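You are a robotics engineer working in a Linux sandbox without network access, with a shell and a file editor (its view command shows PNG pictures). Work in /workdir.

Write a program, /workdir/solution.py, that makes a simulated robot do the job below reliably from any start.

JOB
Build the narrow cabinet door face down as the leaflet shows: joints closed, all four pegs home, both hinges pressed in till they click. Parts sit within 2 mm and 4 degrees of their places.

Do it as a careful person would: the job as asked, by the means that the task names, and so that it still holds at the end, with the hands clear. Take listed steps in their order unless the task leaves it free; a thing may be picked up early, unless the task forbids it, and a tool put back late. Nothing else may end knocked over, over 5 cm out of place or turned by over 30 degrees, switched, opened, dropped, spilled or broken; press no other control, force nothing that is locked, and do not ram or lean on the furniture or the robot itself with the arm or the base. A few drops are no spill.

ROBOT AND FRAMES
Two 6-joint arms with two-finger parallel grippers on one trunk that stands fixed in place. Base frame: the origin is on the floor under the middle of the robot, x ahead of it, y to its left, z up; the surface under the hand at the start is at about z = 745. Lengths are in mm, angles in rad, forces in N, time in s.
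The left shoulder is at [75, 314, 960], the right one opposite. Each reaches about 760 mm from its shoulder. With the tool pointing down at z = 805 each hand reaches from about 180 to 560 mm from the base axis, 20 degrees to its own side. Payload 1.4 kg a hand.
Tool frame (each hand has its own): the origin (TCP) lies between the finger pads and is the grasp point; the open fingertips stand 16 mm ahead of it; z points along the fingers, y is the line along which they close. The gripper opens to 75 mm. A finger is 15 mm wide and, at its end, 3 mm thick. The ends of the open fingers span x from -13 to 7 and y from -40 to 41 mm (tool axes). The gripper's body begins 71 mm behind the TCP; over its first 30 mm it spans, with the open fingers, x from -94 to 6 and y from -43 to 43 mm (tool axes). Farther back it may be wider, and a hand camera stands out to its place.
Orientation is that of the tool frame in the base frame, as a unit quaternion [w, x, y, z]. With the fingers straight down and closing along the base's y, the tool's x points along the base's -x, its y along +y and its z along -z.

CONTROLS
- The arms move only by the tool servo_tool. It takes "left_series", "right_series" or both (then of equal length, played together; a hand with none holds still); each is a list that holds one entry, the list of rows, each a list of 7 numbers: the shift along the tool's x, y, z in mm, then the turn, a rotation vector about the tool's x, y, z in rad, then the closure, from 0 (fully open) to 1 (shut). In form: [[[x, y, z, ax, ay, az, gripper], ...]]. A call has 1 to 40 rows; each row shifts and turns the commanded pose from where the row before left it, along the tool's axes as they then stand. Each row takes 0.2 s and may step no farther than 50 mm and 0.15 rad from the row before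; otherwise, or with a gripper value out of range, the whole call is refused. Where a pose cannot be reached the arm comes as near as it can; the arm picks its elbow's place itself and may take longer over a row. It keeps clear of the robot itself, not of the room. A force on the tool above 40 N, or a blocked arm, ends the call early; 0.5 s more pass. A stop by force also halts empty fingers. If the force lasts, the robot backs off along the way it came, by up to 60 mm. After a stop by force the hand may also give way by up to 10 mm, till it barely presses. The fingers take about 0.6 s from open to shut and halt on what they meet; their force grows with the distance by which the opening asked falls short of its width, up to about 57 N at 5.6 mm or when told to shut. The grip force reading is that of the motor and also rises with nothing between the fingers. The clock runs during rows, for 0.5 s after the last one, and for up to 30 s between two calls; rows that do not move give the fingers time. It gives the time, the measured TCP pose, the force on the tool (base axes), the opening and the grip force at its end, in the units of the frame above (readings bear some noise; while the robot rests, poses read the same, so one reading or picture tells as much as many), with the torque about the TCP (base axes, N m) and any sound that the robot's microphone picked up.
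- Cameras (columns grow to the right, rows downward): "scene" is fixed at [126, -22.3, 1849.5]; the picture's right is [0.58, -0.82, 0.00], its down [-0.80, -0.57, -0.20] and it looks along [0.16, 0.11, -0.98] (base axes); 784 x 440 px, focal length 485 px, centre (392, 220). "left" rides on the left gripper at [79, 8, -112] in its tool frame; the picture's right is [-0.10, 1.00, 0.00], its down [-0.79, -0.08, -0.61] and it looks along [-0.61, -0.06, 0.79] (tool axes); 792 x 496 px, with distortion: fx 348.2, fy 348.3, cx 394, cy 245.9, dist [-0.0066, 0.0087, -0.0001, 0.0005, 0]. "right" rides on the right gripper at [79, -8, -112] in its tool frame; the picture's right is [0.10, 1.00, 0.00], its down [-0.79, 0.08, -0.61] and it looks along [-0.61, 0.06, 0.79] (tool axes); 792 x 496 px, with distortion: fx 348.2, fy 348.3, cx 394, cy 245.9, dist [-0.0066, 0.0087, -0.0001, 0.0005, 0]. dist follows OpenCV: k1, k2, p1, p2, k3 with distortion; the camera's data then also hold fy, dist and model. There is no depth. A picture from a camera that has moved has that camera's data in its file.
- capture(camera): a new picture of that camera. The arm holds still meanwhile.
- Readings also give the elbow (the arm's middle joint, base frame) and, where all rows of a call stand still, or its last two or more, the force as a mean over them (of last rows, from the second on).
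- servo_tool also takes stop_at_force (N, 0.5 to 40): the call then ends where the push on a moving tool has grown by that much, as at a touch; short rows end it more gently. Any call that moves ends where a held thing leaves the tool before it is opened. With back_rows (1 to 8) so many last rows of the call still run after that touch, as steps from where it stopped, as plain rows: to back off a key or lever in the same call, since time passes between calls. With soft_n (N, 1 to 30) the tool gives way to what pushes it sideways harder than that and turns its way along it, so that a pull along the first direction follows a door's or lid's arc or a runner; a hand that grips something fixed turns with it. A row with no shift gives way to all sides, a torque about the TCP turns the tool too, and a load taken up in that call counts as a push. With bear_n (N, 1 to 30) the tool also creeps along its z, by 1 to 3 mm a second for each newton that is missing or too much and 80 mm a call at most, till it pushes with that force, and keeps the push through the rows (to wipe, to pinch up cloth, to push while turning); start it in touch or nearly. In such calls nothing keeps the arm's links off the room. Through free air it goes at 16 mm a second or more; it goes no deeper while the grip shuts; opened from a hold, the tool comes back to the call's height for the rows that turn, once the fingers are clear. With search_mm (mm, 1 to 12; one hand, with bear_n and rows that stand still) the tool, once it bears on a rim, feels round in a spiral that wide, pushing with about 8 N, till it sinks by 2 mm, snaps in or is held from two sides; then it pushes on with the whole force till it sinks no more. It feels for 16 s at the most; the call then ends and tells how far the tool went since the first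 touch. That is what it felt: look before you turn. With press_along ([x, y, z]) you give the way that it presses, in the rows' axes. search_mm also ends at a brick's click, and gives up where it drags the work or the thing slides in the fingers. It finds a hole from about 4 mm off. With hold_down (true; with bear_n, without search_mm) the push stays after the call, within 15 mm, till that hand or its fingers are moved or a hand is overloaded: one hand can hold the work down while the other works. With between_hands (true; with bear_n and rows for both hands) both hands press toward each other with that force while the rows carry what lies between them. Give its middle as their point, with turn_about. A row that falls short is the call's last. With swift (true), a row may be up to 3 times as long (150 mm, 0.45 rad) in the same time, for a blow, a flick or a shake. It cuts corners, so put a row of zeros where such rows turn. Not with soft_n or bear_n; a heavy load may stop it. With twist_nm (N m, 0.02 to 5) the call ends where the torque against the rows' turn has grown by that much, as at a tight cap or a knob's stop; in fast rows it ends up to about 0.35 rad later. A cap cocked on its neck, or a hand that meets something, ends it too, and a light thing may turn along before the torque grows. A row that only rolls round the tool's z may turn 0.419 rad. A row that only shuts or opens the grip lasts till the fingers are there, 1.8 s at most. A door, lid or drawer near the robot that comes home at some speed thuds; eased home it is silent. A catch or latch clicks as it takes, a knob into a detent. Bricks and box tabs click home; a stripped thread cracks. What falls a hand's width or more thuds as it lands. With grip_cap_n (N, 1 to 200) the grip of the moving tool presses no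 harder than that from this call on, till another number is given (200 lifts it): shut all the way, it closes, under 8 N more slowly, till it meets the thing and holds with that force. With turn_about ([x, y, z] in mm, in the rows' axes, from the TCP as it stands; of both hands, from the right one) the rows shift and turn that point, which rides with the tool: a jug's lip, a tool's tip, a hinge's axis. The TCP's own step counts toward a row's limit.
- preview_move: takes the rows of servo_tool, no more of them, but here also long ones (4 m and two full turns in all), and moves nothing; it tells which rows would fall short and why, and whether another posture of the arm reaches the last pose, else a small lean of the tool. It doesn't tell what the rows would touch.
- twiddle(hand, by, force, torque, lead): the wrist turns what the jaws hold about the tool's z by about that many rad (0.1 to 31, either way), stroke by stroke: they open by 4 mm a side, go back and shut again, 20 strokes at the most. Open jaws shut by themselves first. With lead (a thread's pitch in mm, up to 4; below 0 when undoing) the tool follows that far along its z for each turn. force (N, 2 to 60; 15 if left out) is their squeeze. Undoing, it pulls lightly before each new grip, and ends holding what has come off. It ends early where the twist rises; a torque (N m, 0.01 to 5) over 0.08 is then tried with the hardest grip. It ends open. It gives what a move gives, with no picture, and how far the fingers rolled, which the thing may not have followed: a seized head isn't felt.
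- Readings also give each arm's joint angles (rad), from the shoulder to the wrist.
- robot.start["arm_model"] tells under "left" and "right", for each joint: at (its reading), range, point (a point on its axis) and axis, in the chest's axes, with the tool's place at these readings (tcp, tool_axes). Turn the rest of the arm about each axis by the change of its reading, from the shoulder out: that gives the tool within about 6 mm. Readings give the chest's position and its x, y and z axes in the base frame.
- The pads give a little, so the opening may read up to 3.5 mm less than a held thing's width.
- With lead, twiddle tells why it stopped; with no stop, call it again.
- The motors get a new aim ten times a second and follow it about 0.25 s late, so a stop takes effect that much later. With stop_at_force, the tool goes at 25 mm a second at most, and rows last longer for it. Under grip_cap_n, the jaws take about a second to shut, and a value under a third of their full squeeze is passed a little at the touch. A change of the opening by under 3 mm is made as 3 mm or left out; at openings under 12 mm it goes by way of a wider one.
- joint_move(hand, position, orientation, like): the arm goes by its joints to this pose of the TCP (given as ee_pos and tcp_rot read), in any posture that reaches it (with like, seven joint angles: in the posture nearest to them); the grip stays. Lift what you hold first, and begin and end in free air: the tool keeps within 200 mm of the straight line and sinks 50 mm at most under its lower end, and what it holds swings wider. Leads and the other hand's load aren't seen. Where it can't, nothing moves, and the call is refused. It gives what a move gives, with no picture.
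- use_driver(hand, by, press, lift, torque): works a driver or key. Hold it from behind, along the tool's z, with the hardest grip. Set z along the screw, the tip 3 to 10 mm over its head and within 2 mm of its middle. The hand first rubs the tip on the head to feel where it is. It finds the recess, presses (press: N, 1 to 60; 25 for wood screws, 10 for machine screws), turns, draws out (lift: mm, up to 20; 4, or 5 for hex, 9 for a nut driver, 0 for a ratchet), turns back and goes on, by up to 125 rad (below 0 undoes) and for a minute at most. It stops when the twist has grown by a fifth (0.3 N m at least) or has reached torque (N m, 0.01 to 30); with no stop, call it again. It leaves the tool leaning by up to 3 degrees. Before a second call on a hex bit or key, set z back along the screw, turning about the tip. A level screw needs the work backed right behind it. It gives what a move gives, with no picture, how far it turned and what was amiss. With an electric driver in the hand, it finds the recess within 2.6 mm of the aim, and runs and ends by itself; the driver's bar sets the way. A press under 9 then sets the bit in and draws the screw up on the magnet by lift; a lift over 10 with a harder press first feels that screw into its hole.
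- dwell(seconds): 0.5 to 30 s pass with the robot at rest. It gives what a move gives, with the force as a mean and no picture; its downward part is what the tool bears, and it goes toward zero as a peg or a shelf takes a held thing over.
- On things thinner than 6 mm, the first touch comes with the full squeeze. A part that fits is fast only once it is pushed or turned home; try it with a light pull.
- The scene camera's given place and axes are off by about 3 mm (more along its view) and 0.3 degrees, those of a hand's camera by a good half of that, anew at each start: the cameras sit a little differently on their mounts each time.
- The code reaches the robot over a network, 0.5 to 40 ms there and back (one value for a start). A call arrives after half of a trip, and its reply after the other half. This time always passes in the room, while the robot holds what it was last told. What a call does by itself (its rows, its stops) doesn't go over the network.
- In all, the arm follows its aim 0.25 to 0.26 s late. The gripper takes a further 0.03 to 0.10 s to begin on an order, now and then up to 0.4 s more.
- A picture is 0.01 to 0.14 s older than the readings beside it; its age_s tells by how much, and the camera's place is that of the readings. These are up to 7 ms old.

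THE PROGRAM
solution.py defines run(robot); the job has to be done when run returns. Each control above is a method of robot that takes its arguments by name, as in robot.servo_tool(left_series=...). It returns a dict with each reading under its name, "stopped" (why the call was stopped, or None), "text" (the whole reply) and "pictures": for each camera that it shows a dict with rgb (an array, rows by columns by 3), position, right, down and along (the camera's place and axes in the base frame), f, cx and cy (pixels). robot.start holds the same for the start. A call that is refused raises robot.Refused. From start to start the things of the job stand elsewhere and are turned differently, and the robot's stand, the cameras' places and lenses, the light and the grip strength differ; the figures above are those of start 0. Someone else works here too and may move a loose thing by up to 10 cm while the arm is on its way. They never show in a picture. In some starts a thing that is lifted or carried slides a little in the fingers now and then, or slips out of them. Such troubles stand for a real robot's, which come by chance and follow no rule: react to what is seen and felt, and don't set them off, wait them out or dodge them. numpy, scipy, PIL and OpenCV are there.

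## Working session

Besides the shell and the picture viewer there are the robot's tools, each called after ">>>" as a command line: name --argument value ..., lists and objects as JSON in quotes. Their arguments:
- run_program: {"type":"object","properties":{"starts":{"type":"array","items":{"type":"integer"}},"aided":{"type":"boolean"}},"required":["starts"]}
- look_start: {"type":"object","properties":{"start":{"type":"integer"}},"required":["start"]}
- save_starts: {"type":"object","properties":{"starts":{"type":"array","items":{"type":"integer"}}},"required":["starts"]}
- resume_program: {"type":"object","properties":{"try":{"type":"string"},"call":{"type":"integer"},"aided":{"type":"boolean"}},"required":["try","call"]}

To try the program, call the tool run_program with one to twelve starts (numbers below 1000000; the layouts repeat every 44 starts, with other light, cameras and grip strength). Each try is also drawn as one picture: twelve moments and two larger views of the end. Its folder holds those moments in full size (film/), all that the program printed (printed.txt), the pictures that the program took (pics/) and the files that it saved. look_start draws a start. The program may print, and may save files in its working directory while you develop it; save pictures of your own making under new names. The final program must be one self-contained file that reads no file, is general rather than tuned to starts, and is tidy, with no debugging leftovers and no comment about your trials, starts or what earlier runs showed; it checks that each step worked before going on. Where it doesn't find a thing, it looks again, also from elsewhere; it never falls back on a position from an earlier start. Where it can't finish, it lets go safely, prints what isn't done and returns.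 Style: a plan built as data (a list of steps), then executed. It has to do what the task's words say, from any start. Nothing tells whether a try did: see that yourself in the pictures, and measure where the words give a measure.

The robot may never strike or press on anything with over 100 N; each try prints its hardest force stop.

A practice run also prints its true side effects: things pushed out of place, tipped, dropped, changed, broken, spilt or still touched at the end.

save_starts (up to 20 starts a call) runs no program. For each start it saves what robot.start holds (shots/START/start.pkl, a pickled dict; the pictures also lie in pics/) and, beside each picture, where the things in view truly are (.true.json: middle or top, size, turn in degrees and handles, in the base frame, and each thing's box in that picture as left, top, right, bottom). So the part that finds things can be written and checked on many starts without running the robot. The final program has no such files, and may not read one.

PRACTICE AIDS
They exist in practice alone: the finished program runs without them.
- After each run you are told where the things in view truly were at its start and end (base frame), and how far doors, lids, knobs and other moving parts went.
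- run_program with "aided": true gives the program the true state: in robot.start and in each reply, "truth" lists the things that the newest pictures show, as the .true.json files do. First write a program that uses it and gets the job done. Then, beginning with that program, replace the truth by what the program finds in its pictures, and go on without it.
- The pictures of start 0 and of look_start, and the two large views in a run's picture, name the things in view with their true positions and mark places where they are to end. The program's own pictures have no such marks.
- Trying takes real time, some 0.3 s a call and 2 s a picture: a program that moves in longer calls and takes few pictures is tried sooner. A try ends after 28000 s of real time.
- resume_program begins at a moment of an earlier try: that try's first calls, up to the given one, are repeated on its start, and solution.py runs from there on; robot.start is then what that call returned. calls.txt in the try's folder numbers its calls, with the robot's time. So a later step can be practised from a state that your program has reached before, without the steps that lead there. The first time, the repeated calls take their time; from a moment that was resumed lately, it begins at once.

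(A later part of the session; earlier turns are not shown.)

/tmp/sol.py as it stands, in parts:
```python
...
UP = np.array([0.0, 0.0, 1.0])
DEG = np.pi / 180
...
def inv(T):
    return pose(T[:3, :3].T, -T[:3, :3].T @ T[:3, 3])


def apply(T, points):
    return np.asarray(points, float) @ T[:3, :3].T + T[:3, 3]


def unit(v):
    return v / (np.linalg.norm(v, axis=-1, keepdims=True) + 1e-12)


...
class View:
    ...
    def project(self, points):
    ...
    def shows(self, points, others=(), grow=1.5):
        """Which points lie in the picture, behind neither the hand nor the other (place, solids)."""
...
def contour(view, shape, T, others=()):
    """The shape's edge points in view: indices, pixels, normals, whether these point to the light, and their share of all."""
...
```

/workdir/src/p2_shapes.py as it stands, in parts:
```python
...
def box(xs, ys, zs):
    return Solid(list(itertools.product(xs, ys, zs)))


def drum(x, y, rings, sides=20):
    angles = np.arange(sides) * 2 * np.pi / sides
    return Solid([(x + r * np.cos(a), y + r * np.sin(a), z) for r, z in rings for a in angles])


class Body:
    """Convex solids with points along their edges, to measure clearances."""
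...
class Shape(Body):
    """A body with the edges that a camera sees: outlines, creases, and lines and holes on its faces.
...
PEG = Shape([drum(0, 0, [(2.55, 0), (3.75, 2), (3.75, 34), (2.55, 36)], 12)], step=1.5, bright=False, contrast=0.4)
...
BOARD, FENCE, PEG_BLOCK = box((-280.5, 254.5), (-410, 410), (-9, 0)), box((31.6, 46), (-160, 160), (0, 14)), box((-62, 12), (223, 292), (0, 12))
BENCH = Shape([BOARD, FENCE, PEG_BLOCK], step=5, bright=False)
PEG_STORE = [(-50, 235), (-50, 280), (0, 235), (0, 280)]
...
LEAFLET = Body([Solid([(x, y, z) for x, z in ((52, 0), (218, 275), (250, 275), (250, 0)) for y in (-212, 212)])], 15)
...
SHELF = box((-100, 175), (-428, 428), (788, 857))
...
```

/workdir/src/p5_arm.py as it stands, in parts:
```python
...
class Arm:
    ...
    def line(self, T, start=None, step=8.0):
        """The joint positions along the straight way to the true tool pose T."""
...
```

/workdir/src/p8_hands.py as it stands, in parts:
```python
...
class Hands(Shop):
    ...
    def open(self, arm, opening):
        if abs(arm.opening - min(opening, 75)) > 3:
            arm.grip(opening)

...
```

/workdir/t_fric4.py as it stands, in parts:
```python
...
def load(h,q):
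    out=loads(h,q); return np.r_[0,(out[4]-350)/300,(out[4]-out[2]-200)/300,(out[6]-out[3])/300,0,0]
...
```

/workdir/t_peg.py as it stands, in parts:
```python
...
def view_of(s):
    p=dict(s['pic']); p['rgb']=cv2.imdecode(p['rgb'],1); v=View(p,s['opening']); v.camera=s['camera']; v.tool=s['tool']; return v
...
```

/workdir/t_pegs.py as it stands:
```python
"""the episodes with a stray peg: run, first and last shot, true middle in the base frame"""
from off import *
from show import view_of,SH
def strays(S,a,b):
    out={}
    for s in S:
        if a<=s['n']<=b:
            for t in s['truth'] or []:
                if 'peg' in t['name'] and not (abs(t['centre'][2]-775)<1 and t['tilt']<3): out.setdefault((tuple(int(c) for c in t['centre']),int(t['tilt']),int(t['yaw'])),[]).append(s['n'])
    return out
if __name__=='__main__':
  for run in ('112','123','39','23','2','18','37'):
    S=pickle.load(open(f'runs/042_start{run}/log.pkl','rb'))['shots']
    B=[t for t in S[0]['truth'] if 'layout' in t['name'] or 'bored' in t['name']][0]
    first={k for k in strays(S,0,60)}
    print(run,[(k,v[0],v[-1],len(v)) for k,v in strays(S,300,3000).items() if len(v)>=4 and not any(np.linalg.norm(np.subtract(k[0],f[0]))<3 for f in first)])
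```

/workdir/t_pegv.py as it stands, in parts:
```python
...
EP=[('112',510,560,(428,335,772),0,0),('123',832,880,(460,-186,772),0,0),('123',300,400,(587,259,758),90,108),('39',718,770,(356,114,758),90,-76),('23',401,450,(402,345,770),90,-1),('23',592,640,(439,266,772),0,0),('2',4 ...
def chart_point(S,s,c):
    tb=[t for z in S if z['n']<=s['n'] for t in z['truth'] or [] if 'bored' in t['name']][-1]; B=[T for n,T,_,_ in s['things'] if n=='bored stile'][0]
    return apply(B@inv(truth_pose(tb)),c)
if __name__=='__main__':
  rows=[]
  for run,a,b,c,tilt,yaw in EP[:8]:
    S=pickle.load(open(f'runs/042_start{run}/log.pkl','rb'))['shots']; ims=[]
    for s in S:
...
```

View /workdir/v/a.png

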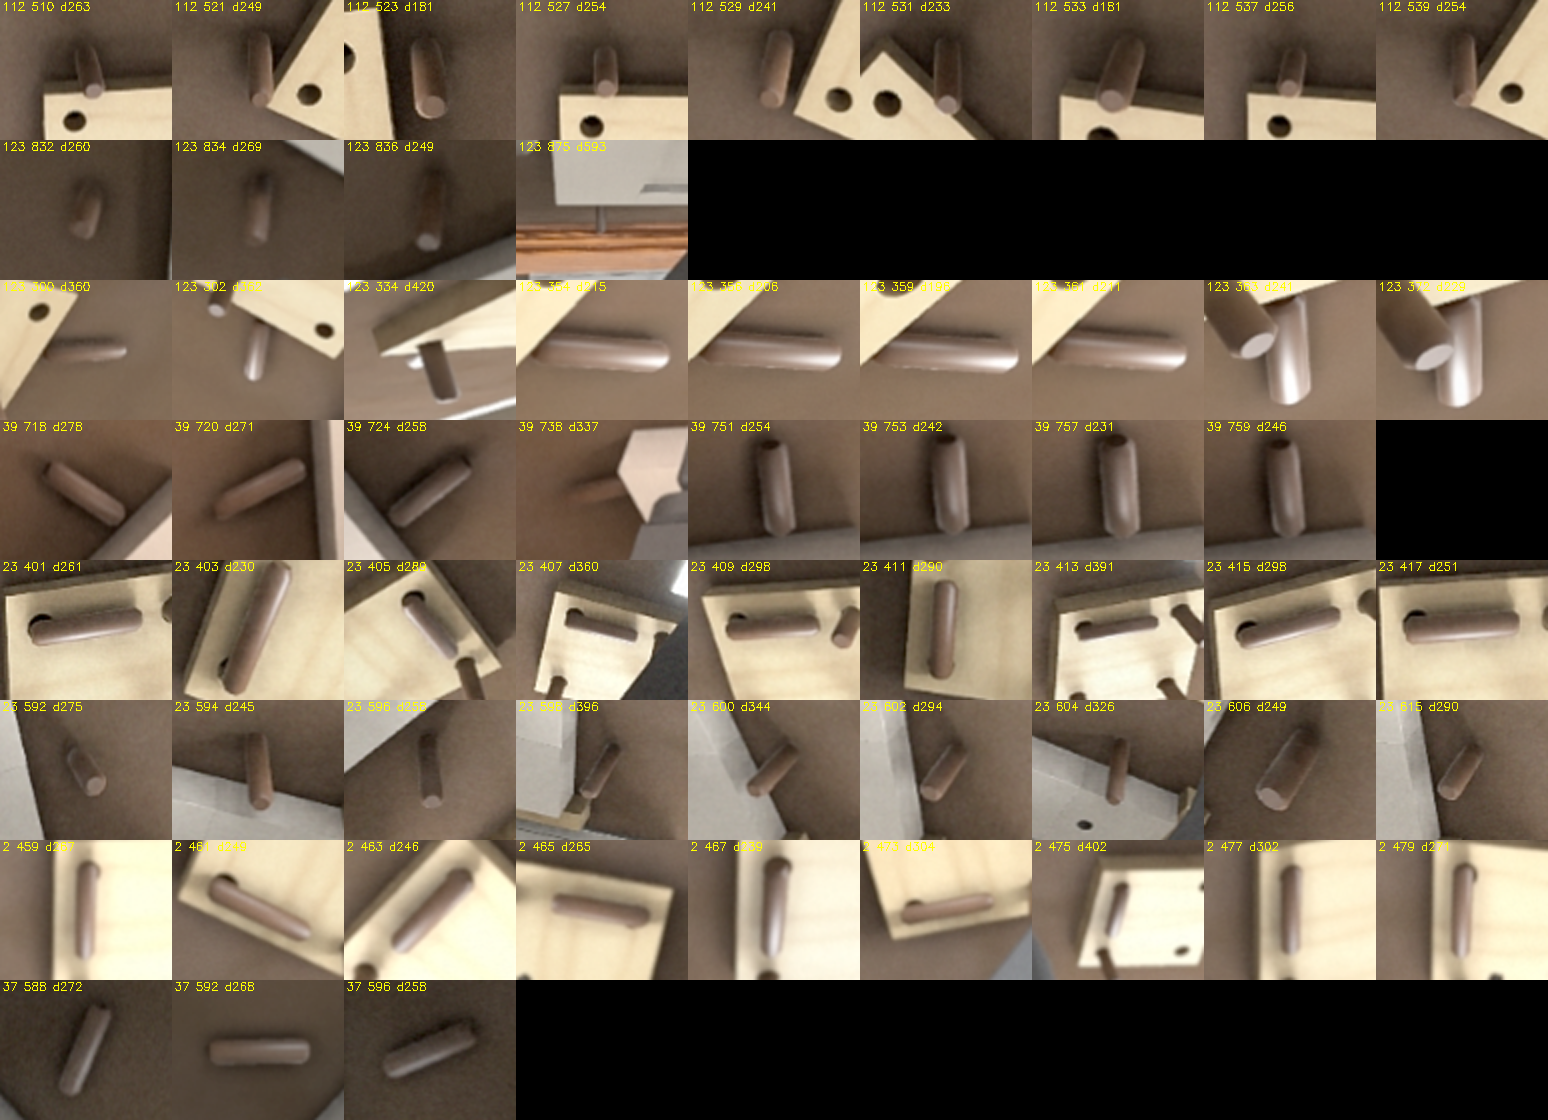

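```bash
cd /workdir; cat > t_hunt.py <<'EOF'
import sys,time
from t_pegv import *
def tensor(view,soft=None):
    S=0
    for image in (view.grey,view.tint):
        fine=cv2.GaussianBlur(image,(0,0),P['b'])-cv2.GaussianBlur(image,(0,0),P['B'])
        gx,gy=cv2.Sobel(fine,cv2.CV_32F,1,0)/8,cv2.Sobel(fine,cv2.CV_32F,0,1)/8
        S=S+np.dstack([gx*gx,2*gx*gy,gy*gy])
    power=S[...,0]+S[...,2]
    return cv2.GaussianBlur(S/(power+P['k']*np.median(power)+P['c'])[...,None],(0,0),P['s'])
P=dict(b=0.8,B=4,k=6,c=0.05,s=1.0,w=5)
def clear_mask(view,things,bench):
    mask=np.zeros(view.grey.shape,np.uint8)
    def fill(points,value):
        points=points[(points-view.eye)@view.camera[:3,2]>15]
        if len(points)>2: cv2.fillConvexPoly(mask,cv2.convexHull(np.int32(view.project(points).clip(-3000,3000))),value)
    fill(apply(bench,BT.points),1)
    for s in view.hand: fill(apply(view.tool,Body([s]).points),0)
    fill(apply(bench,LEAFLET.points),0); fill(Body([SHELF]).points,0)
    for T,shape in things:
        if not shape.bright: fill(apply(T,shape.points),0)
    for T,shape in [(T,s) for T,s in things if s.bright]+[(bench,B2)]:
        _,px,n,_,_=contour(view,shape,T)
        for p,m in zip(px,n): cv2.line(mask,np.int32(p+4*m[::-1]*(1,-1)),np.int32(p-4*m[::-1]*(1,-1)),0,1)
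    return cv2.erode(mask,np.ones((P['w'],P['w'])),borderValue=0)
BT=Body([box((-280,52),(-410,410),(-1,0))],20)
B2=Shape([BOARD,FENCE,PEG_BLOCK],[(x,y,12,4.2) for x,y in PEG_STORE],step=2,bright=False)
X,Y=np.meshgrid(np.arange(-276,50,2.),np.arange(-406,408,2.),indexing='ij')
AX=[np.array([0,0,1.])]+[np.array([np.cos(a),np.sin(a),0]) for a in np.arange(0,180,10)*DEG]
def support(points,things,bench):
    h=np.zeros(points.shape[:-1])
    for T,shape in [(T,s) for T,s in things if s.bright]+[(bench,Body([FENCE])),(bench,Body([PEG_BLOCK]))]:
        xy=apply(inv(T),points)[...,:2]
        h=np.where(((xy>shape.low[:2])&(xy<shape.high[:2])).all(-1),np.maximum(h,shape.high[2]),h)
    return h
def evidence(view,things,bench):
    ok=np.float32(clear_mask(view,things,bench))
    field=np.dstack([tensor(view)*ok[...,None],ok])
    ground=apply(bench,np.dstack([X,Y,0*X])); ground[...,2]+=support(ground,things,bench)
    score,weight=[],[]
    for axis in AX:
        middle=ground+UP*(3.75+14.25*axis[2])
        a,b=np.float32(view.project(middle-17.5*axis)),np.float32(view.project(middle+17.5*axis))
        far=np.float32(np.linalg.norm(middle-view.eye,axis=-1))
        t=unit(b-a); n=t[...,::-1]*np.float32((1,-1)); r=(3.6*view.focal[0]/np.maximum((middle-view.eye)@view.camera[:3,2],15)).astype(np.float32)[...,None]
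        def part(points,d):
            F=sum(cv2.remap(field,p,None,cv2.INTER_NEAREST) for p in points)/len(points)
            return F[...,0]*d[...,0]**2+F[...,1]*d[...,0]*d[...,1]+F[...,2]*d[...,1]**2,F[...,3]
        sides=[part([a+(b-a)*f+s*r*n for f in np.float32((.08,.25,.42,.58,.75,.92))],n) for s in (1,-1)]
        cap=r*np.float32(abs(unit(middle-view.eye)@axis))[...,None]*0.7*t
        ends=part([a-cap,b+cap],t)
        (e1,w1),(e2,w2),(e3,w3)=*sides,ends
        w=(w1+w2+w3)/3*np.clip((450-far)/150,0,1)
        m=[(e+0.05)/(v+0.2) for e,v in ((e1,w1),(e2,w2),(e3,w3))]
        score.append(w*(m[0]*m[1])**0.375*m[2]**0.25); weight.append(w)
    return np.array(score),np.array(weight)
def episode(run,a,b,c,tilt,yaw,count=4):
    S=pickle.load(open(f'runs/042_start{run}/log.pkl','rb'))['shots']; tot=wt=0; k=0; last=None
    for s in S:
        if a<=s['n']<=b and s['things'] and k<count:
            v=view_of(s); p=chart_point(S,s,c)
            if not v.shows(p[None])[0] or np.linalg.norm(p-v.eye)>400 or (last is not None and np.linalg.norm(last-v.eye)<40): continue
            last=v.eye; k+=1
            bench=[T for n,T,_,_ in s['things'] if n=='bench'][0]
            tp=[chart_point(S,s,t['centre']) for z in S if abs(z['n']-s['n'])<60 for t in z['truth'] if 'peg' in t['name'] and np.linalg.norm(np.subtract(t['centre'],c))>4]
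            things=[(T,SH[n]) for n,T,_,_ in s['things'] if n!='bench' and (n!='peg' or any(np.linalg.norm(apply(T,PEG.middle)-q)<4 for q in tp))]
            t0=time.time(); e,w=evidence(v,things,bench); tot=tot+e; wt=wt+w
            m=tot/(wt+0.4); q=apply(inv(bench),p); near=np.hypot(X-q[0],Y-q[1])<22
            def best(m):
                i=np.unravel_index(m.argmax(),m.shape); return '%.2f w%.1f (%d,%d) %s'%(m[i],wt[i],X[i[1:]],Y[i[1:]],'up' if i[0]==0 else (i[0]-1)*10)
            print(run,s['n'],'true',q.round()[:2],tilt and yaw%180,'| near',best(m*near),'| else',best(m*~near),'%.1fs'%(time.time()-t0),flush=True)
            if k==1: ims.append(cv2.resize(np.uint8(255*np.dstack([(tensor(v)@(1,0,1)).clip(0,1)*clear_mask(v,things,bench)]*2+[(tensor(v)@(1,0,1)).clip(0,1)])),None,fx=.66,fy=.66,interpolation=cv2.INTER_AREA))
ims=[]
if __name__=='__main__':
    for a in sys.argv[1:]: P[a.split('=')[0]]=eval(a.split('=')[1])
    for e in EP: episode(*e)
    cv2.imwrite('v/a.png',np.vstack([np.hstack(ims[k:k+3]) for k in (0,3,6)]))
EOF
timeout 570 python3 t_hunt.py
```

```text
112 510 true [-73. 238.] 0 | near 0.38 w0.7 (-62,256) 100 | else 0.38 w0.7 (-4,290) 0 0.4s
112 521 true [-73. 239.] 0 | near 0.39 w1.1 (-62,256) 100 | else 0.45 w1.3 (8,278) 90 0.4s
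112 523 true [-73. 239.] 0 | near 0.40 w2.5 (-62,254) 70 | else 0.46 w2.0 (10,274) 90 0.4s
112 527 true [-73. 239.] 0 | near 0.42 w3.3 (-62,254) 70 | else 0.47 w2.2 (10,274) 90 0.4s
123 832 true [ -90. -182.] 0 | near 0.32 w1.0 (-86,-178) up | else 0.40 w0.7 (-108,-150) 0 0.4s
123 834 true [ -90. -182.] 0 | near 0.38 w2.0 (-90,-178) up | else 0.41 w1.0 (-108,-148) 0 0.4s
123 836 true [ -90. -182.] 0 | near 0.38 w3.0 (-90,-180) up | else 0.39 w1.0 (-6,-48) 70 0.4s
123 300 true [ 36. 263.] 108 | near 0.32 w0.5 (16,270) 20 | else 0.47 w1.0 (-202,308) 0 0.4s
123 302 true [ 36. 263.] 108 | near 0.31 w0.8 (30,270) 10 | else 0.47 w1.0 (-202,308) 0 0.4s
123 354 true [ 36. 263.] 108 | near 0.40 w1.1 (42,264) 20 | else 0.47 w1.0 (-202,308) 0 0.4s
123 363 true [ 36. 263.] 108 | near 0.45 w1.6 (42,264) 20 | else 0.47 w1.0 (-202,308) 0 0.4s
39 718 true [-144.  118.] 104 | near 0.44 w1.0 (-156,114) up | else 0.37 w0.6 (-98,148) 0 0.4s
39 720 true [-144.  118.] 104 | near 0.52 w1.8 (-142,118) 20 | else 0.39 w1.3 (-66,74) 90 0.4s
39 724 true [-144.  118.] 104 | near 0.50 w2.5 (-142,118) 10 | else 0.43 w1.4 (-120,134) 80 0.4s
39 738 true [-144.  118.] 104 | near 0.49 w3.1 (-144,118) 20 | else 0.43 w1.6 (-120,134) 80 0.4s
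23 401 true [-48. 250.] 179 | near 0.38 w0.8 (-52,244) 90 | else 0.38 w0.7 (16,264) 80 0.4s
23 403 true [-48. 250.] 179 | near 0.41 w1.8 (-54,250) 80 | else 0.44 w1.3 (-120,96) 90 0.4s
23 405 true [-48. 250.] 179 | near 0.44 w2.0 (-52,250) 90 | else 0.44 w1.3 (-120,96) 90 0.4s
23 407 true [-48. 250.] 179 | near 0.47 w2.4 (-52,250) 90 | else 0.43 w1.5 (-120,94) 90 0.4s
23 592 true [-11. 170.] 0 | near 0.36 w0.7 (-14,150) 0 | else 0.40 w0.7 (16,150) 0 0.4s
23 594 true [-11. 170.] 0 | near 0.36 w1.9 (-10,170) up | else 0.41 w0.7 (-124,132) 90 0.4s
23 596 true [-11. 170.] 0 | near 0.37 w2.9 (-12,170) up | else 0.41 w0.7 (-124,132) 90 0.4s
23 598 true [-11. 170.] 0 | near 0.38 w3.2 (-12,170) up | else 0.43 w1.4 (-50,250) 90 0.4s
2 459 true [-37. 234.] 91 | near 0.43 w0.8 (-36,236) 170 | else 0.42 w0.7 (-106,152) 0 0.4s
2 461 true [-38. 234.] 91 | near 0.52 w1.4 (-36,234) 0 | else 0.50 w1.6 (10,278) 90 0.4s
2 463 true [-38. 234.] 91 | near 0.54 w2.1 (-36,234) 0 | else 0.51 w2.1 (10,278) 90 0.4s
2 465 true [-38. 234.] 91 | near 0.56 w2.7 (-36,234) 0 | else 0.51 w2.2 (10,278) 90 0.4s
37 588 true [-161.   53.] 124 | near 0.40 w1.0 (-160,52) 30 | else 0.33 w0.7 (-94,-150) 0 0.4s
37 592 true [-161.   53.] 124 | near 0.55 w2.0 (-160,52) 30 | else 0.42 w1.3 (-122,134) 90 0.4s
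37 596 true [-161.   53.] 124 | near 0.54 w3.0 (-160,52) 30 | else 0.44 w2.0 (-122,94) 90 0.4s
18 398 true [ 33. 152.] 0 | near 0.28 w0.3 (12,152) 10 | else 0.38 w0.6 (-4,224) 0 0.4s
18 404 true [ 33. 152.] 0 | near 0.34 w0.7 (12,152) 10 | else 0.45 w1.0 (-122,134) 90 0.4s
37 615 true [-45. 180.] 0 | near 0.46 w1.0 (-46,180) up | else 0.43 w0.7 (-122,134) 90 0.4s
37 617 true [-45. 180.] 0 | near 0.52 w2.0 (-44,180) up | else 0.43 w0.7 (-122,134) 90 0.4s
37 619 true [-45. 180.] 0 | near 0.48 w3.0 (-44,180) up | else 0.48 w1.4 (-106,148) 0 0.4s
37 624 true [-45. 180.] 0 | near 0.44 w4.0 (-44,180) up | else 0.42 w0.8 (-122,134) 90 0.4s
```

View /workdir/v/a.png

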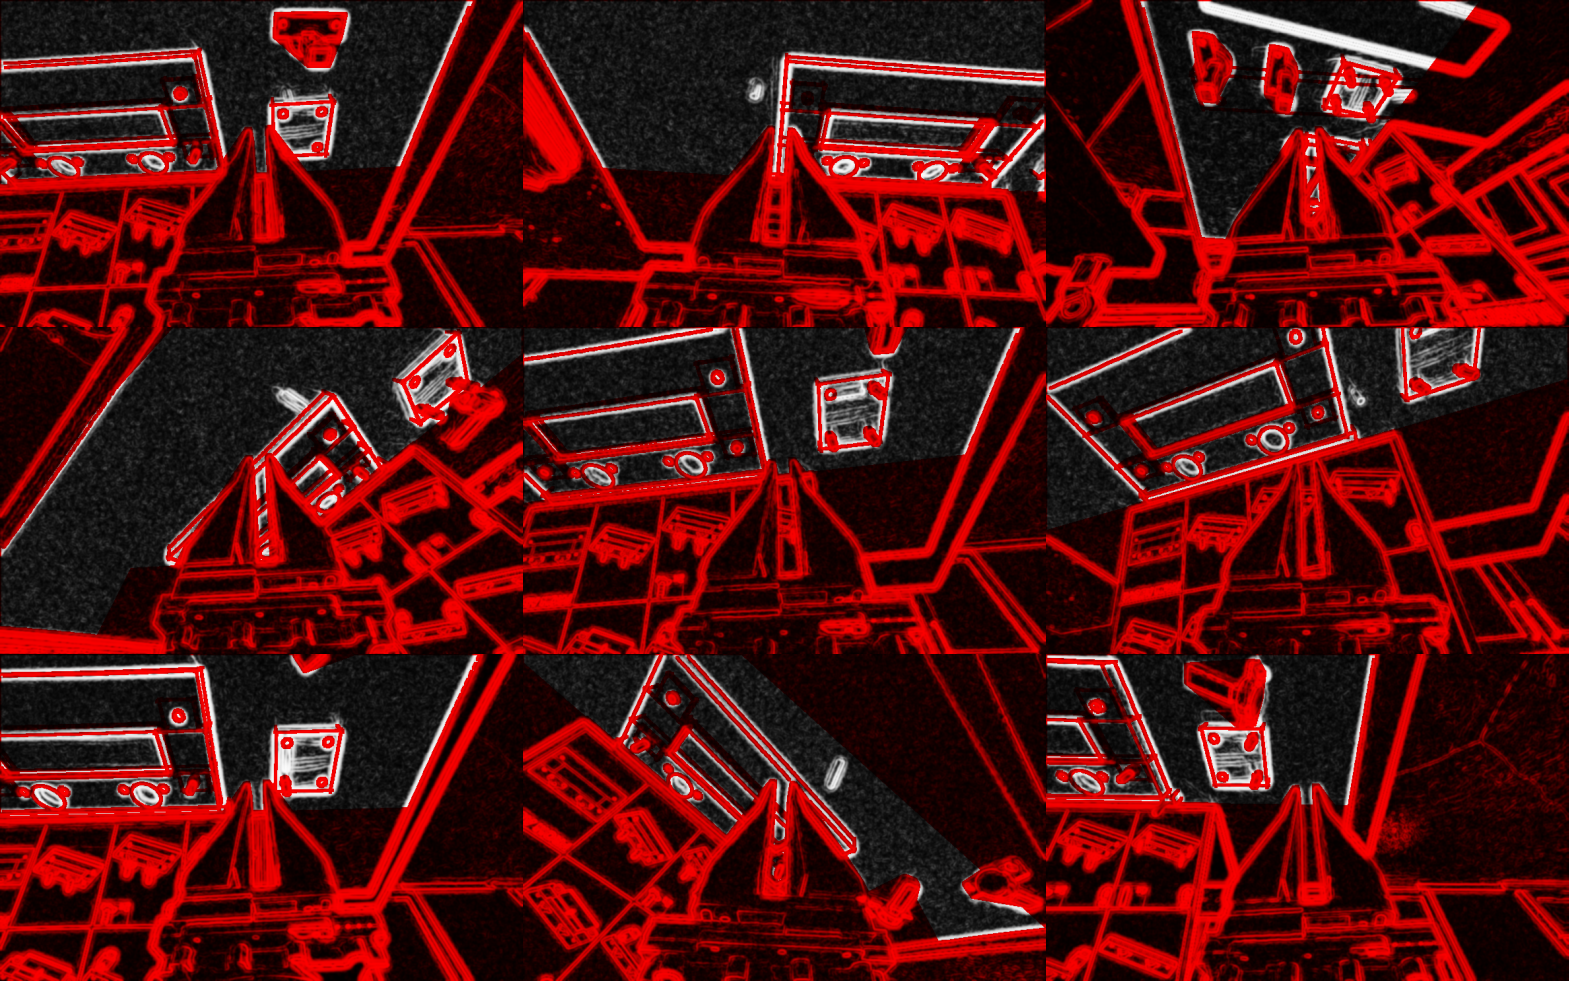

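```bash
cd /workdir; python3 - <<'EOF'
s=open('t_hunt.py').read()
i=s.index('def tensor'); j=s.index('BT=Body')
s=s[:i]+'''P=dict(b=1.0,B=4,k=8,c=0.3,s=1.2,w=5,ring=1.0,out=5,end=6,dark=0.75)
def labels(view,things,bench):
    mask=np.zeros(view.grey.shape,np.uint8)
    def fill(points,value):
        points=points[(points-view.eye)@view.camera[:3,2]>15]
        if len(points)>2: cv2.fillConvexPoly(mask,cv2.convexHull(np.int32(view.project(points).clip(-3000,3000)+.5)),value)
    fill(apply(bench,BT.points),1)
    solids=[(T,s) for T,sh in things if sh.bright for s in sh.solids]+[(bench,FENCE),(bench,PEG_BLOCK)]
    for T,s in sorted(solids,key=lambda x:x[1].corners[:,2].max()):
        p=Body([s]).points; fill(apply(T,p),0); fill(apply(T,p[p[:,2]>=p[:,2].max()-.1]),2)
    for T,sh in things+[(bench,BENCH)]:
        for b in sh.blots: fill(apply(T,drum(*b.centre[:2],[(b.radius,b.centre[2]),(b.radius,b.centre[2]+.1)]).corners),0)
    for s in view.hand: fill(apply(view.tool,Body([s]).points),0)
    fill(apply(bench,LEAFLET.points),0); fill(Body([SHELF]).points,0)
    for T,shape in things:
        if not shape.bright: fill(apply(T,shape.points),0)
    return [np.float32(cv2.erode(np.uint8(mask==k),np.ones((w,w)),borderValue=0)) for k,w in ((1,P['w']+2),(2,P['w']))]
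def anomaly(view,things,bench):
    board,top=labels(view,things,bench)
    def smooth(image,mask,s): return cv2.GaussianBlur(image*mask,(0,0),s)/(cv2.GaussianBlur(mask,(0,0),s)+1e-4)
    power=sum((smooth(image,board,P['b'])-smooth(image,board,P['B']))**2 for image in (view.grey,view.tint))
    power=smooth(power,board,P['s']); odd=power/(power+P['k']*np.median(power[board>0])+P['c'])
    light=cv2.dilate(view.grey*top,np.ones((21,21)))
    dark=np.clip((P['dark']+.1-view.grey/(light+1))/0.2,0,1)
    return np.dstack([odd*board+dark*top,board+top])
'''+s[j:]
i=s.index('def evidence'); j=s.index('def episode')
s=s[:i]+'''def evidence(view,things,bench):
    field=anomaly(view,things,bench)
    ground=apply(bench,np.dstack([X,Y,0*X])); ground[...,2]+=support(ground,things,bench)
    score,weight=[],[]
    for axis in AX:
        middle=ground+UP*(3.75+14.25*axis[2])
        a,b=np.float32(view.project(middle-17.5*axis)),np.float32(view.project(middle+17.5*axis))
        far=np.float32(np.linalg.norm(middle-view.eye,axis=-1))
        t=unit(b-a); n=t[...,::-1]*np.float32((1,-1)); mm=(view.focal[0]/np.maximum((middle-view.eye)@view.camera[:3,2],15)).astype(np.float32)[...,None]
        def part(points):
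            F=sum(cv2.remap(field,p,None,cv2.INTER_NEAREST) for p in points)/len(points); return F[...,0],F[...,1]
        along=[a+(b-a)*f for f in np.float32((.03,.22,.41,.59,.78,.97))]
        ei,wi=part([p+s*mm*n for p in along for s in (2.2,-2.2)])
        eo,wo=part([p+s*mm*n*(3.75+P['out']) for p in along[::2] for s in (1,-1)]+[e+mm*(P['end']*k*t+s*n) for e,k in((a,-1),(b,1)) for s in (2.2,-2.2)])
        w=np.clip((450-far)/150,0,1)
        score.append(w*(ei-wi*P['ring']*(eo+0.05)/(wo+0.1))); weight.append(w*wi)
    return np.array(score),np.array(weight)
'''+s[j:]
i=s.index('            if k==1: ims'); j=s.index('ims=[]')
s=s[:i]+'''            if k==1: f=anomaly(v,things,bench); ims.append(cv2.resize(np.uint8(255*np.dstack([f[...,0],f[...,0],f[...,0]+.4*(1-f[...,1])]).clip(0,1)),None,fx=.66,fy=.66,interpolation=cv2.INTER_AREA))
'''+s[j:]
s=s.replace("tilt and yaw%180","tilt and (yaw+90)%180")
open('t_hunt.py','w').write(s)
EOF
timeout 570 python3 t_hunt.py
```

```text
112 510 true [-73. 238.] 0 | near 0.28 w0.6 (-68,248) 60 | else 0.39 w0.8 (-46,92) 0 0.4s
112 521 true [-73. 239.] 0 | near 0.38 w1.3 (-74,240) up | else 0.40 w1.0 (-66,276) 90 0.4s
112 523 true [-73. 239.] 0 | near 0.44 w1.9 (-72,244) up | else 0.39 w0.8 (-46,92) 0 0.4s
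112 527 true [-73. 239.] 0 | near 0.44 w2.5 (-72,244) up | else 0.43 w2.0 (-66,76) 80 0.3s
123 832 true [ -90. -182.] 0 | near 0.34 w1.0 (-84,-182) up | else 0.32 w0.5 (-124,-126) 90 0.4s
123 834 true [ -90. -182.] 0 | near 0.40 w2.0 (-86,-180) up | else 0.40 w0.9 (-276,-216) 100 0.4s
123 836 true [ -90. -182.] 0 | near 0.34 w3.0 (-86,-180) up | else 0.41 w1.4 (-124,-108) 90 0.4s
123 300 true [ 36. 263.] 18 | near 0.39 w0.6 (46,278) 120 | else 0.51 w0.6 (10,256) 100 0.4s
123 302 true [ 36. 263.] 18 | near 0.38 w0.9 (32,264) 130 | else 0.44 w0.7 (-154,244) 10 0.4s
123 354 true [ 36. 263.] 18 | near 0.39 w1.6 (36,266) 20 | else 0.42 w1.0 (-204,306) 10 0.4s
123 363 true [ 36. 263.] 18 | near 0.45 w2.2 (36,266) 10 | else 0.42 w0.9 (-46,94) 0 0.4s
39 718 true [-144.  118.] 14 | near 0.37 w0.4 (-126,114) 140 | else 0.47 w0.7 (-72,92) up 0.4s
39 720 true [-144.  118.] 14 | near 0.41 w1.2 (-130,116) 150 | else 0.59 w1.2 (-44,92) 0 0.3s
39 724 true [-144.  118.] 14 | near 0.44 w1.5 (-126,114) 140 | else 0.54 w1.5 (-44,92) 0 0.3s
39 738 true [-144.  118.] 14 | near 0.41 w1.7 (-126,114) 140 | else 0.54 w1.5 (-44,92) 0 0.4s
23 401 true [-48. 250.] 89 | near 0.59 w0.8 (-50,258) 90 | else 0.51 w1.0 (-46,94) 0 0.4s
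23 403 true [-48. 250.] 89 | near 0.69 w1.3 (-52,256) 90 | else 0.55 w1.8 (-64,76) 90 0.4s
23 405 true [-48. 250.] 89 | near 0.67 w1.9 (-52,256) 90 | else 0.55 w1.8 (-64,76) 90 0.4s
23 407 true [-48. 250.] 89 | near 0.70 w2.3 (-52,248) 100 | else 0.53 w0.7 (38,128) 80 0.4s
23 592 true [-11. 170.] 0 | near 0.39 w1.0 (-6,172) up | else 0.58 w1.0 (-66,96) up 0.4s
23 594 true [-11. 170.] 0 | near 0.41 w1.7 (-6,172) up | else 0.67 w1.3 (38,136) 100 0.4s
23 596 true [-11. 170.] 0 | near 0.40 w2.7 (-8,172) up | else 0.68 w1.7 (38,136) 100 0.3s
23 598 true [-11. 170.] 0 | near 0.40 w3.0 (-8,172) up | else 0.68 w1.7 (38,136) 100 0.4s
2 459 true [-37. 234.] 1 | near 0.58 w0.8 (-28,232) 0 | else 0.54 w0.8 (-46,92) 0 0.4s
2 461 true [-38. 234.] 1 | near 0.66 w1.8 (-26,234) 0 | else 0.58 w1.7 (-64,74) 90 0.4s
2 463 true [-38. 234.] 1 | near 0.70 w2.7 (-26,234) 0 | else 0.58 w1.7 (-64,74) 90 0.4s
2 465 true [-38. 234.] 1 | near 0.73 w3.6 (-24,234) 0 | else 0.58 w1.7 (-64,74) 90 0.4s
37 588 true [-161.   53.] 34 | near 0.40 w1.0 (-162,58) 30 | else 0.24 w0.8 (-138,62) 170 0.4s
37 592 true [-161.   53.] 34 | near 0.40 w2.0 (-162,58) 30 | else 0.39 w0.7 (-46,92) 0 0.4s
37 596 true [-161.   53.] 34 | near 0.47 w3.0 (-162,58) 30 | else 0.42 w1.1 (-46,94) 10 0.4s
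18 398 true [ 33. 152.] 0 | near 0.32 w0.2 (36,134) 100 | else 0.42 w0.4 (-48,90) 0 0.4s
18 404 true [ 33. 152.] 0 | near 0.50 w0.6 (30,148) 110 | else 0.58 w1.4 (-66,76) 90 0.4s
37 615 true [-45. 180.] 0 | near 0.37 w0.9 (-34,184) 20 | else 0.46 w0.4 (-52,98) 20 0.4s
37 617 true [-45. 180.] 0 | near 0.34 w2.0 (-40,182) up | else 0.41 w0.3 (38,132) 100 0.4s
37 619 true [-45. 180.] 0 | near 0.35 w3.0 (-42,182) up | else 0.46 w0.8 (-70,78) 70 0.4s
37 624 true [-45. 180.] 0 | near 0.32 w3.8 (-42,184) up | else 0.46 w0.8 (-70,78) 70 0.4s
```

View /workdir/v/a.png

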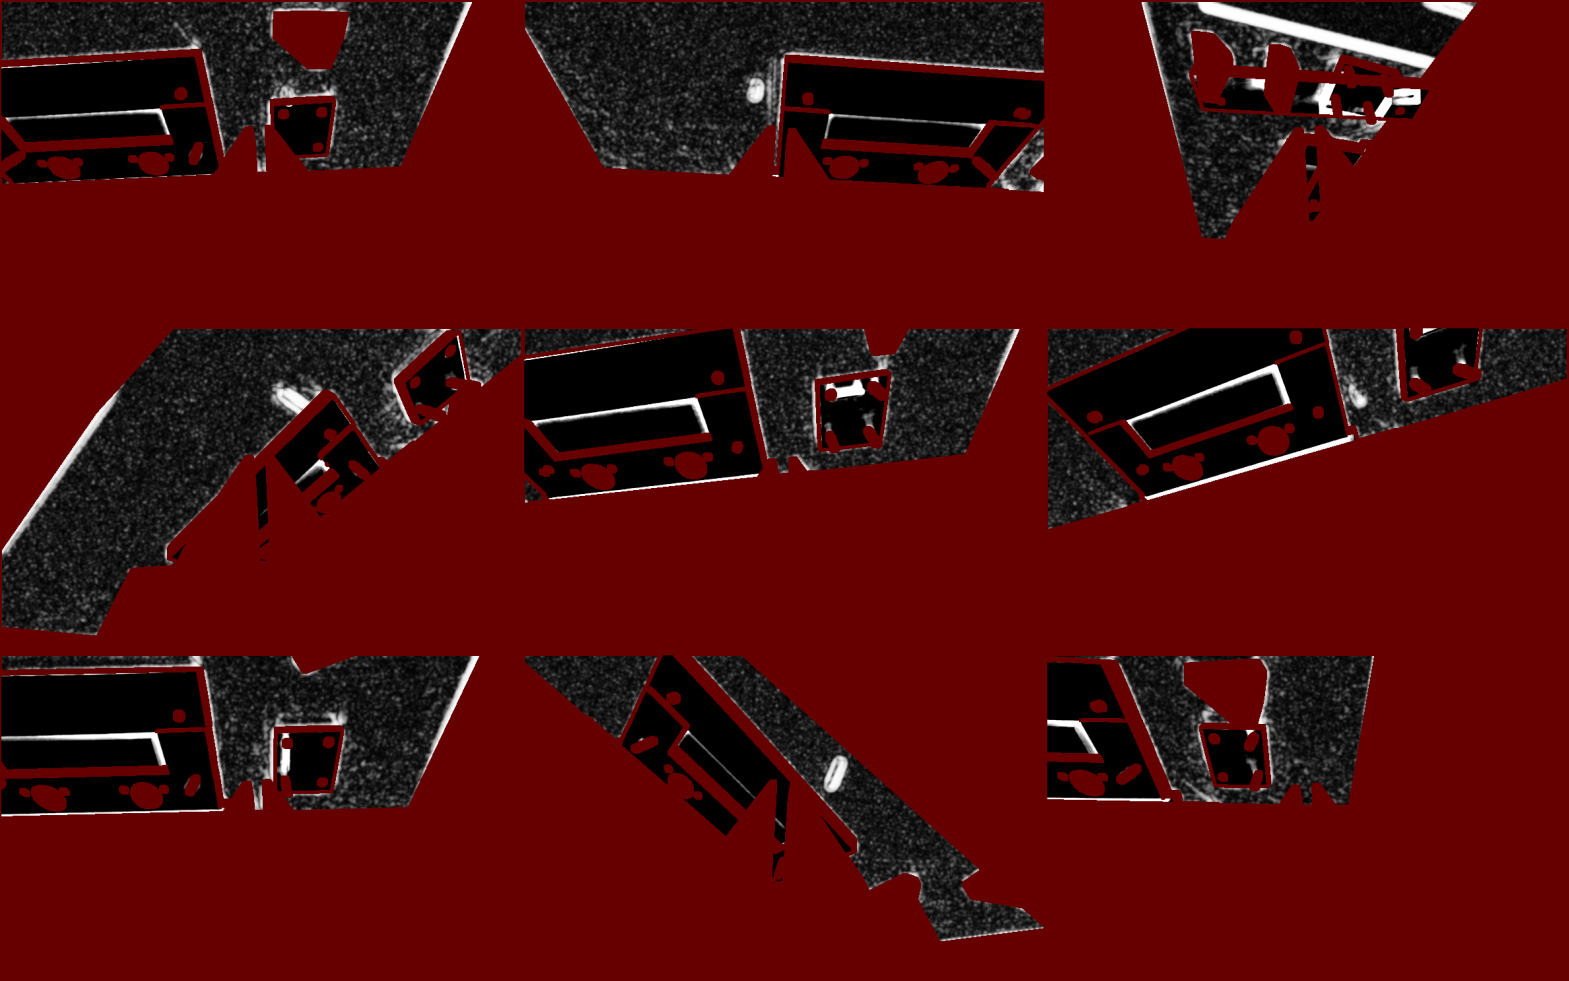

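```bash
cd /workdir; ls; wc -l src/*.py; cat t_hunt.py; cat t_pegv.py
```

```text
__pycache__
build.py
cfg.py
dev.py
devrun.py
ed.py
jl.py
kin.py
mk_hinge.py
mont.py
multi.py
nt.sh
off.py
old
pg.py
pics
replay.py
runs
shapes.py
shots
show.py
solution.py
src
start0
stops.py
stub.py
t.py
t2.py
t_cap.py
t_close.py
t_cov.py
t_dims.py
t_drop.py
t_ends.py
t_fing.py
t_flip.py
t_force.py
t_fric.py
t_fric2.py
t_fric3.py
t_fric4.py
t_gauge.py
t_groove.py
t_hinge.py
t_hunt.py
t_len.py
t_lying.py
t_margin.py
t_n3.py
t_noise.py
t_noise2.py
t_peg.py
t_peg2.py
t_peg3.py
t_pegs.py
t_pegv.py
t_plan.py
t_push.py
t_roll.py
t_room.py
t_route.py
t_slid.py
t_survey.py
t_turn.py
t_zoom.py
tr.py
truth.py
tt.py
two.sh
v
vis.py
   172 src/p1_geometry.py
   182 src/p2_shapes.py
   184 src/p3_vision.py
   142 src/p4_chart.py
   250 src/p5_arm.py
   516 src/p6_shop.py
    60 src/p7_parts.py
   375 src/p8_hands.py
   510 src/p9_job.py
  2391 total
import sys,time
from t_pegv import *
P=dict(b=1.0,B=4,k=8,c=0.3,s=1.2,w=5,ring=1.0,out=5,end=6,dark=0.75)
def labels(view,things,bench):
    mask=np.zeros(view.grey.shape,np.uint8)
    def fill(points,value):
        points=points[(points-view.eye)@view.camera[:3,2]>15]
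        if len(points)>2: cv2.fillConvexPoly(mask,cv2.convexHull(np.int32(view.project(points).clip(-3000,3000)+.5)),value)
    fill(apply(bench,BT.points),1)
    solids=[(T,s) for T,sh in things if sh.bright for s in sh.solids]+[(bench,FENCE),(bench,PEG_BLOCK)]
    for T,s in sorted(solids,key=lambda x:x[1].corners[:,2].max()):
        p=Body([s]).points; fill(apply(T,p),0); fill(apply(T,p[p[:,2]>=p[:,2].max()-.1]),2)
    for T,sh in things+[(bench,BENCH)]:
        for b in sh.blots: fill(apply(T,drum(*b.centre[:2],[(b.radius,b.centre[2]),(b.radius,b.centre[2]+.1)]).corners),0)
    for s in view.hand: fill(apply(view.tool,Body([s]).points),0)
    fill(apply(bench,LEAFLET.points),0); fill(Body([SHELF]).points,0)
    for T,shape in things:
        if not shape.bright: fill(apply(T,shape.points),0)
    return [np.float32(cv2.erode(np.uint8(mask==k),np.ones((w,w)),borderValue=0)) for k,w in ((1,P['w']+2),(2,P['w']))]
def anomaly(view,things,bench):
    board,top=labels(view,things,bench)
    def smooth(image,mask,s): return cv2.GaussianBlur(image*mask,(0,0),s)/(cv2.GaussianBlur(mask,(0,0),s)+1e-4)
    power=sum((smooth(image,board,P['b'])-smooth(image,board,P['B']))**2 for image in (view.grey,view.tint))
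    power=smooth(power,board,P['s']); odd=power/(power+P['k']*np.median(power[board>0])+P['c'])
    light=cv2.dilate(view.grey*top,np.ones((21,21)))
    dark=np.clip((P['dark']+.1-view.grey/(light+1))/0.2,0,1)
    return np.dstack([odd*board+dark*top,board+top])
BT=Body([box((-280,52),(-410,410),(-1,0))],20)
B2=Shape([BOARD,FENCE,PEG_BLOCK],[(x,y,12,4.2) for x,y in PEG_STORE],step=2,bright=False)
X,Y=np.meshgrid(np.arange(-276,50,2.),np.arange(-406,408,2.),indexing='ij')
AX=[np.array([0,0,1.])]+[np.array([np.cos(a),np.sin(a),0]) for a in np.arange(0,180,10)*DEG]
def support(points,things,bench):
    h=np.zeros(points.shape[:-1])
    for T,shape in [(T,s) for T,s in things if s.bright]+[(bench,Body([FENCE])),(bench,Body([PEG_BLOCK]))]:
        xy=apply(inv(T),points)[...,:2]
        h=np.where(((xy>shape.low[:2])&(xy<shape.high[:2])).all(-1),np.maximum(h,shape.high[2]),h)
    return h
def evidence(view,things,bench):
    field=anomaly(view,things,bench)
    ground=apply(bench,np.dstack([X,Y,0*X])); ground[...,2]+=support(ground,things,bench)
    score,weight=[],[]
    for axis in AX:
        middle=ground+UP*(3.75+14.25*axis[2])
        a,b=np.float32(view.project(middle-17.5*axis)),np.float32(view.project(middle+17.5*axis))
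        far=np.float32(np.linalg.norm(middle-view.eye,axis=-1))
        t=unit(b-a); n=t[...,::-1]*np.float32((1,-1)); mm=(view.focal[0]/np.maximum((middle-view.eye)@view.camera[:3,2],15)).astype(np.float32)[...,None]
        def part(points):
            F=sum(cv2.remap(field,p,None,cv2.INTER_NEAREST) for p in points)/len(points); return F[...,0],F[...,1]
        along=[a+(b-a)*f for f in np.float32((.03,.22,.41,.59,.78,.97))]
        ei,wi=part([p+s*mm*n for p in along for s in (2.2,-2.2)])
        eo,wo=part([p+s*mm*n*(3.75+P['out']) for p in along[::2] for s in (1,-1)]+[e+mm*(P['end']*k*t+s*n) for e,k in((a,-1),(b,1)) for s in (2.2,-2.2)])
        w=np.clip((450-far)/150,0,1)
        score.append(w*(ei-wi*P['ring']*(eo+0.05)/(wo+0.1))); weight.append(w*wi)
    return np.array(score),np.array(weight)
def episode(run,a,b,c,tilt,yaw,count=4):
    S=pickle.load(open(f'runs/042_start{run}/log.pkl','rb'))['shots']; tot=wt=0; k=0; last=None
    for s in S:
        if a<=s['n']<=b and s['things'] and k<count:
            v=view_of(s); p=chart_point(S,s,c)
            if not v.shows(p[None])[0] or np.linalg.norm(p-v.eye)>400 or (last is not None and np.linalg.norm(last-v.eye)<40): continue
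            last=v.eye; k+=1
            bench=[T for n,T,_,_ in s['things'] if n=='bench'][0]
            tp=[chart_point(S,s,t['centre']) for z in S if abs(z['n']-s['n'])<60 for t in z['truth'] if 'peg' in t['name'] and np.linalg.norm(np.subtract(t['centre'],c))>4]
            things=[(T,SH[n]) for n,T,_,_ in s['things'] if n!='bench' and (n!='peg' or any(np.linalg.norm(apply(T,PEG.middle)-q)<4 for q in tp))]
            t0=time.time(); e,w=evidence(v,things,bench); tot=tot+e; wt=wt+w
            m=tot/(wt+0.4); q=apply(inv(bench),p); near=np.hypot(X-q[0],Y-q[1])<22
            def best(m):
                i=np.unravel_index(m.argmax(),m.shape); return '%.2f w%.1f (%d,%d) %s'%(m[i],wt[i],X[i[1:]],Y[i[1:]],'up' if i[0]==0 else (i[0]-1)*10)
            print(run,s['n'],'true',q.round()[:2],tilt and (yaw+90)%180,'| near',best(m*near),'| else',best(m*~near),'%.1fs'%(time.time()-t0),flush=True)
            if k==1: f=anomaly(v,things,bench); ims.append(cv2.resize(np.uint8(255*np.dstack([f[...,0],f[...,0],f[...,0]+.4*(1-f[...,1])]).clip(0,1)),None,fx=.66,fy=.66,interpolation=cv2.INTER_AREA))
ims=[]
if __name__=='__main__':
    for a in sys.argv[1:]: P[a.split('=')[0]]=eval(a.split('=')[1])
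    for e in EP: episode(*e)
    cv2.imwrite('v/a.png',np.vstack([np.hstack(ims[k:k+3]) for k in (0,3,6)]))
import sys
from t_pegs import *
EP=[('112',510,560,(428,335,772),0,0),('123',832,880,(460,-186,772),0,0),('123',300,400,(587,259,758),90,108),('39',718,770,(356,114,758),90,-76),('23',401,450,(402,345,770),90,-1),('23',592,640,(439,266,772),0,0),('2',459,510,(524,349,770),90,-89),('37',588,612,(297,2,758),90,-56),('18',390,420,(592,151,786),0,0),('37',615,633,(411,132,772),0,0)]
def chart_point(S,s,c):
    tb=[t for z in S if z['n']<=s['n'] for t in z['truth'] or [] if 'bored' in t['name']][-1]; B=[T for n,T,_,_ in s['things'] if n=='bored stile'][0]
    return apply(B@inv(truth_pose(tb)),c)
if __name__=='__main__':
  rows=[]
  for run,a,b,c,tilt,yaw in EP[:8]:
    S=pickle.load(open(f'runs/042_start{run}/log.pkl','rb'))['shots']; ims=[]
    for s in S:
        if a<=s['n']<=b and s['things'] and len(ims)<9:
            v=view_of(s); p=chart_point(S,s,c)
            if not v.shows(p[None])[0]: continue
            u,w=v.project(p); im=cv2.getRectSubPix(cv2.imdecode(s['pic']['rgb'],1)[...,::-1].copy(),(86,70),(float(u),float(w)))
            im=cv2.resize(np.uint8(255*(im/255.)**0.7),None,fx=2,fy=2,interpolation=cv2.INTER_CUBIC); cv2.putText(im,'%s %d d%d'%(run,s['n'],np.linalg.norm(p-v.eye)),(2,10),0,0.38,(0,255,255),1); ims.append(im)
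    rows.append(np.hstack(ims+[np.zeros((140,172,3),np.uint8)]*(9-len(ims))))
  cv2.imwrite('v/a.png',np.vstack(rows))
```

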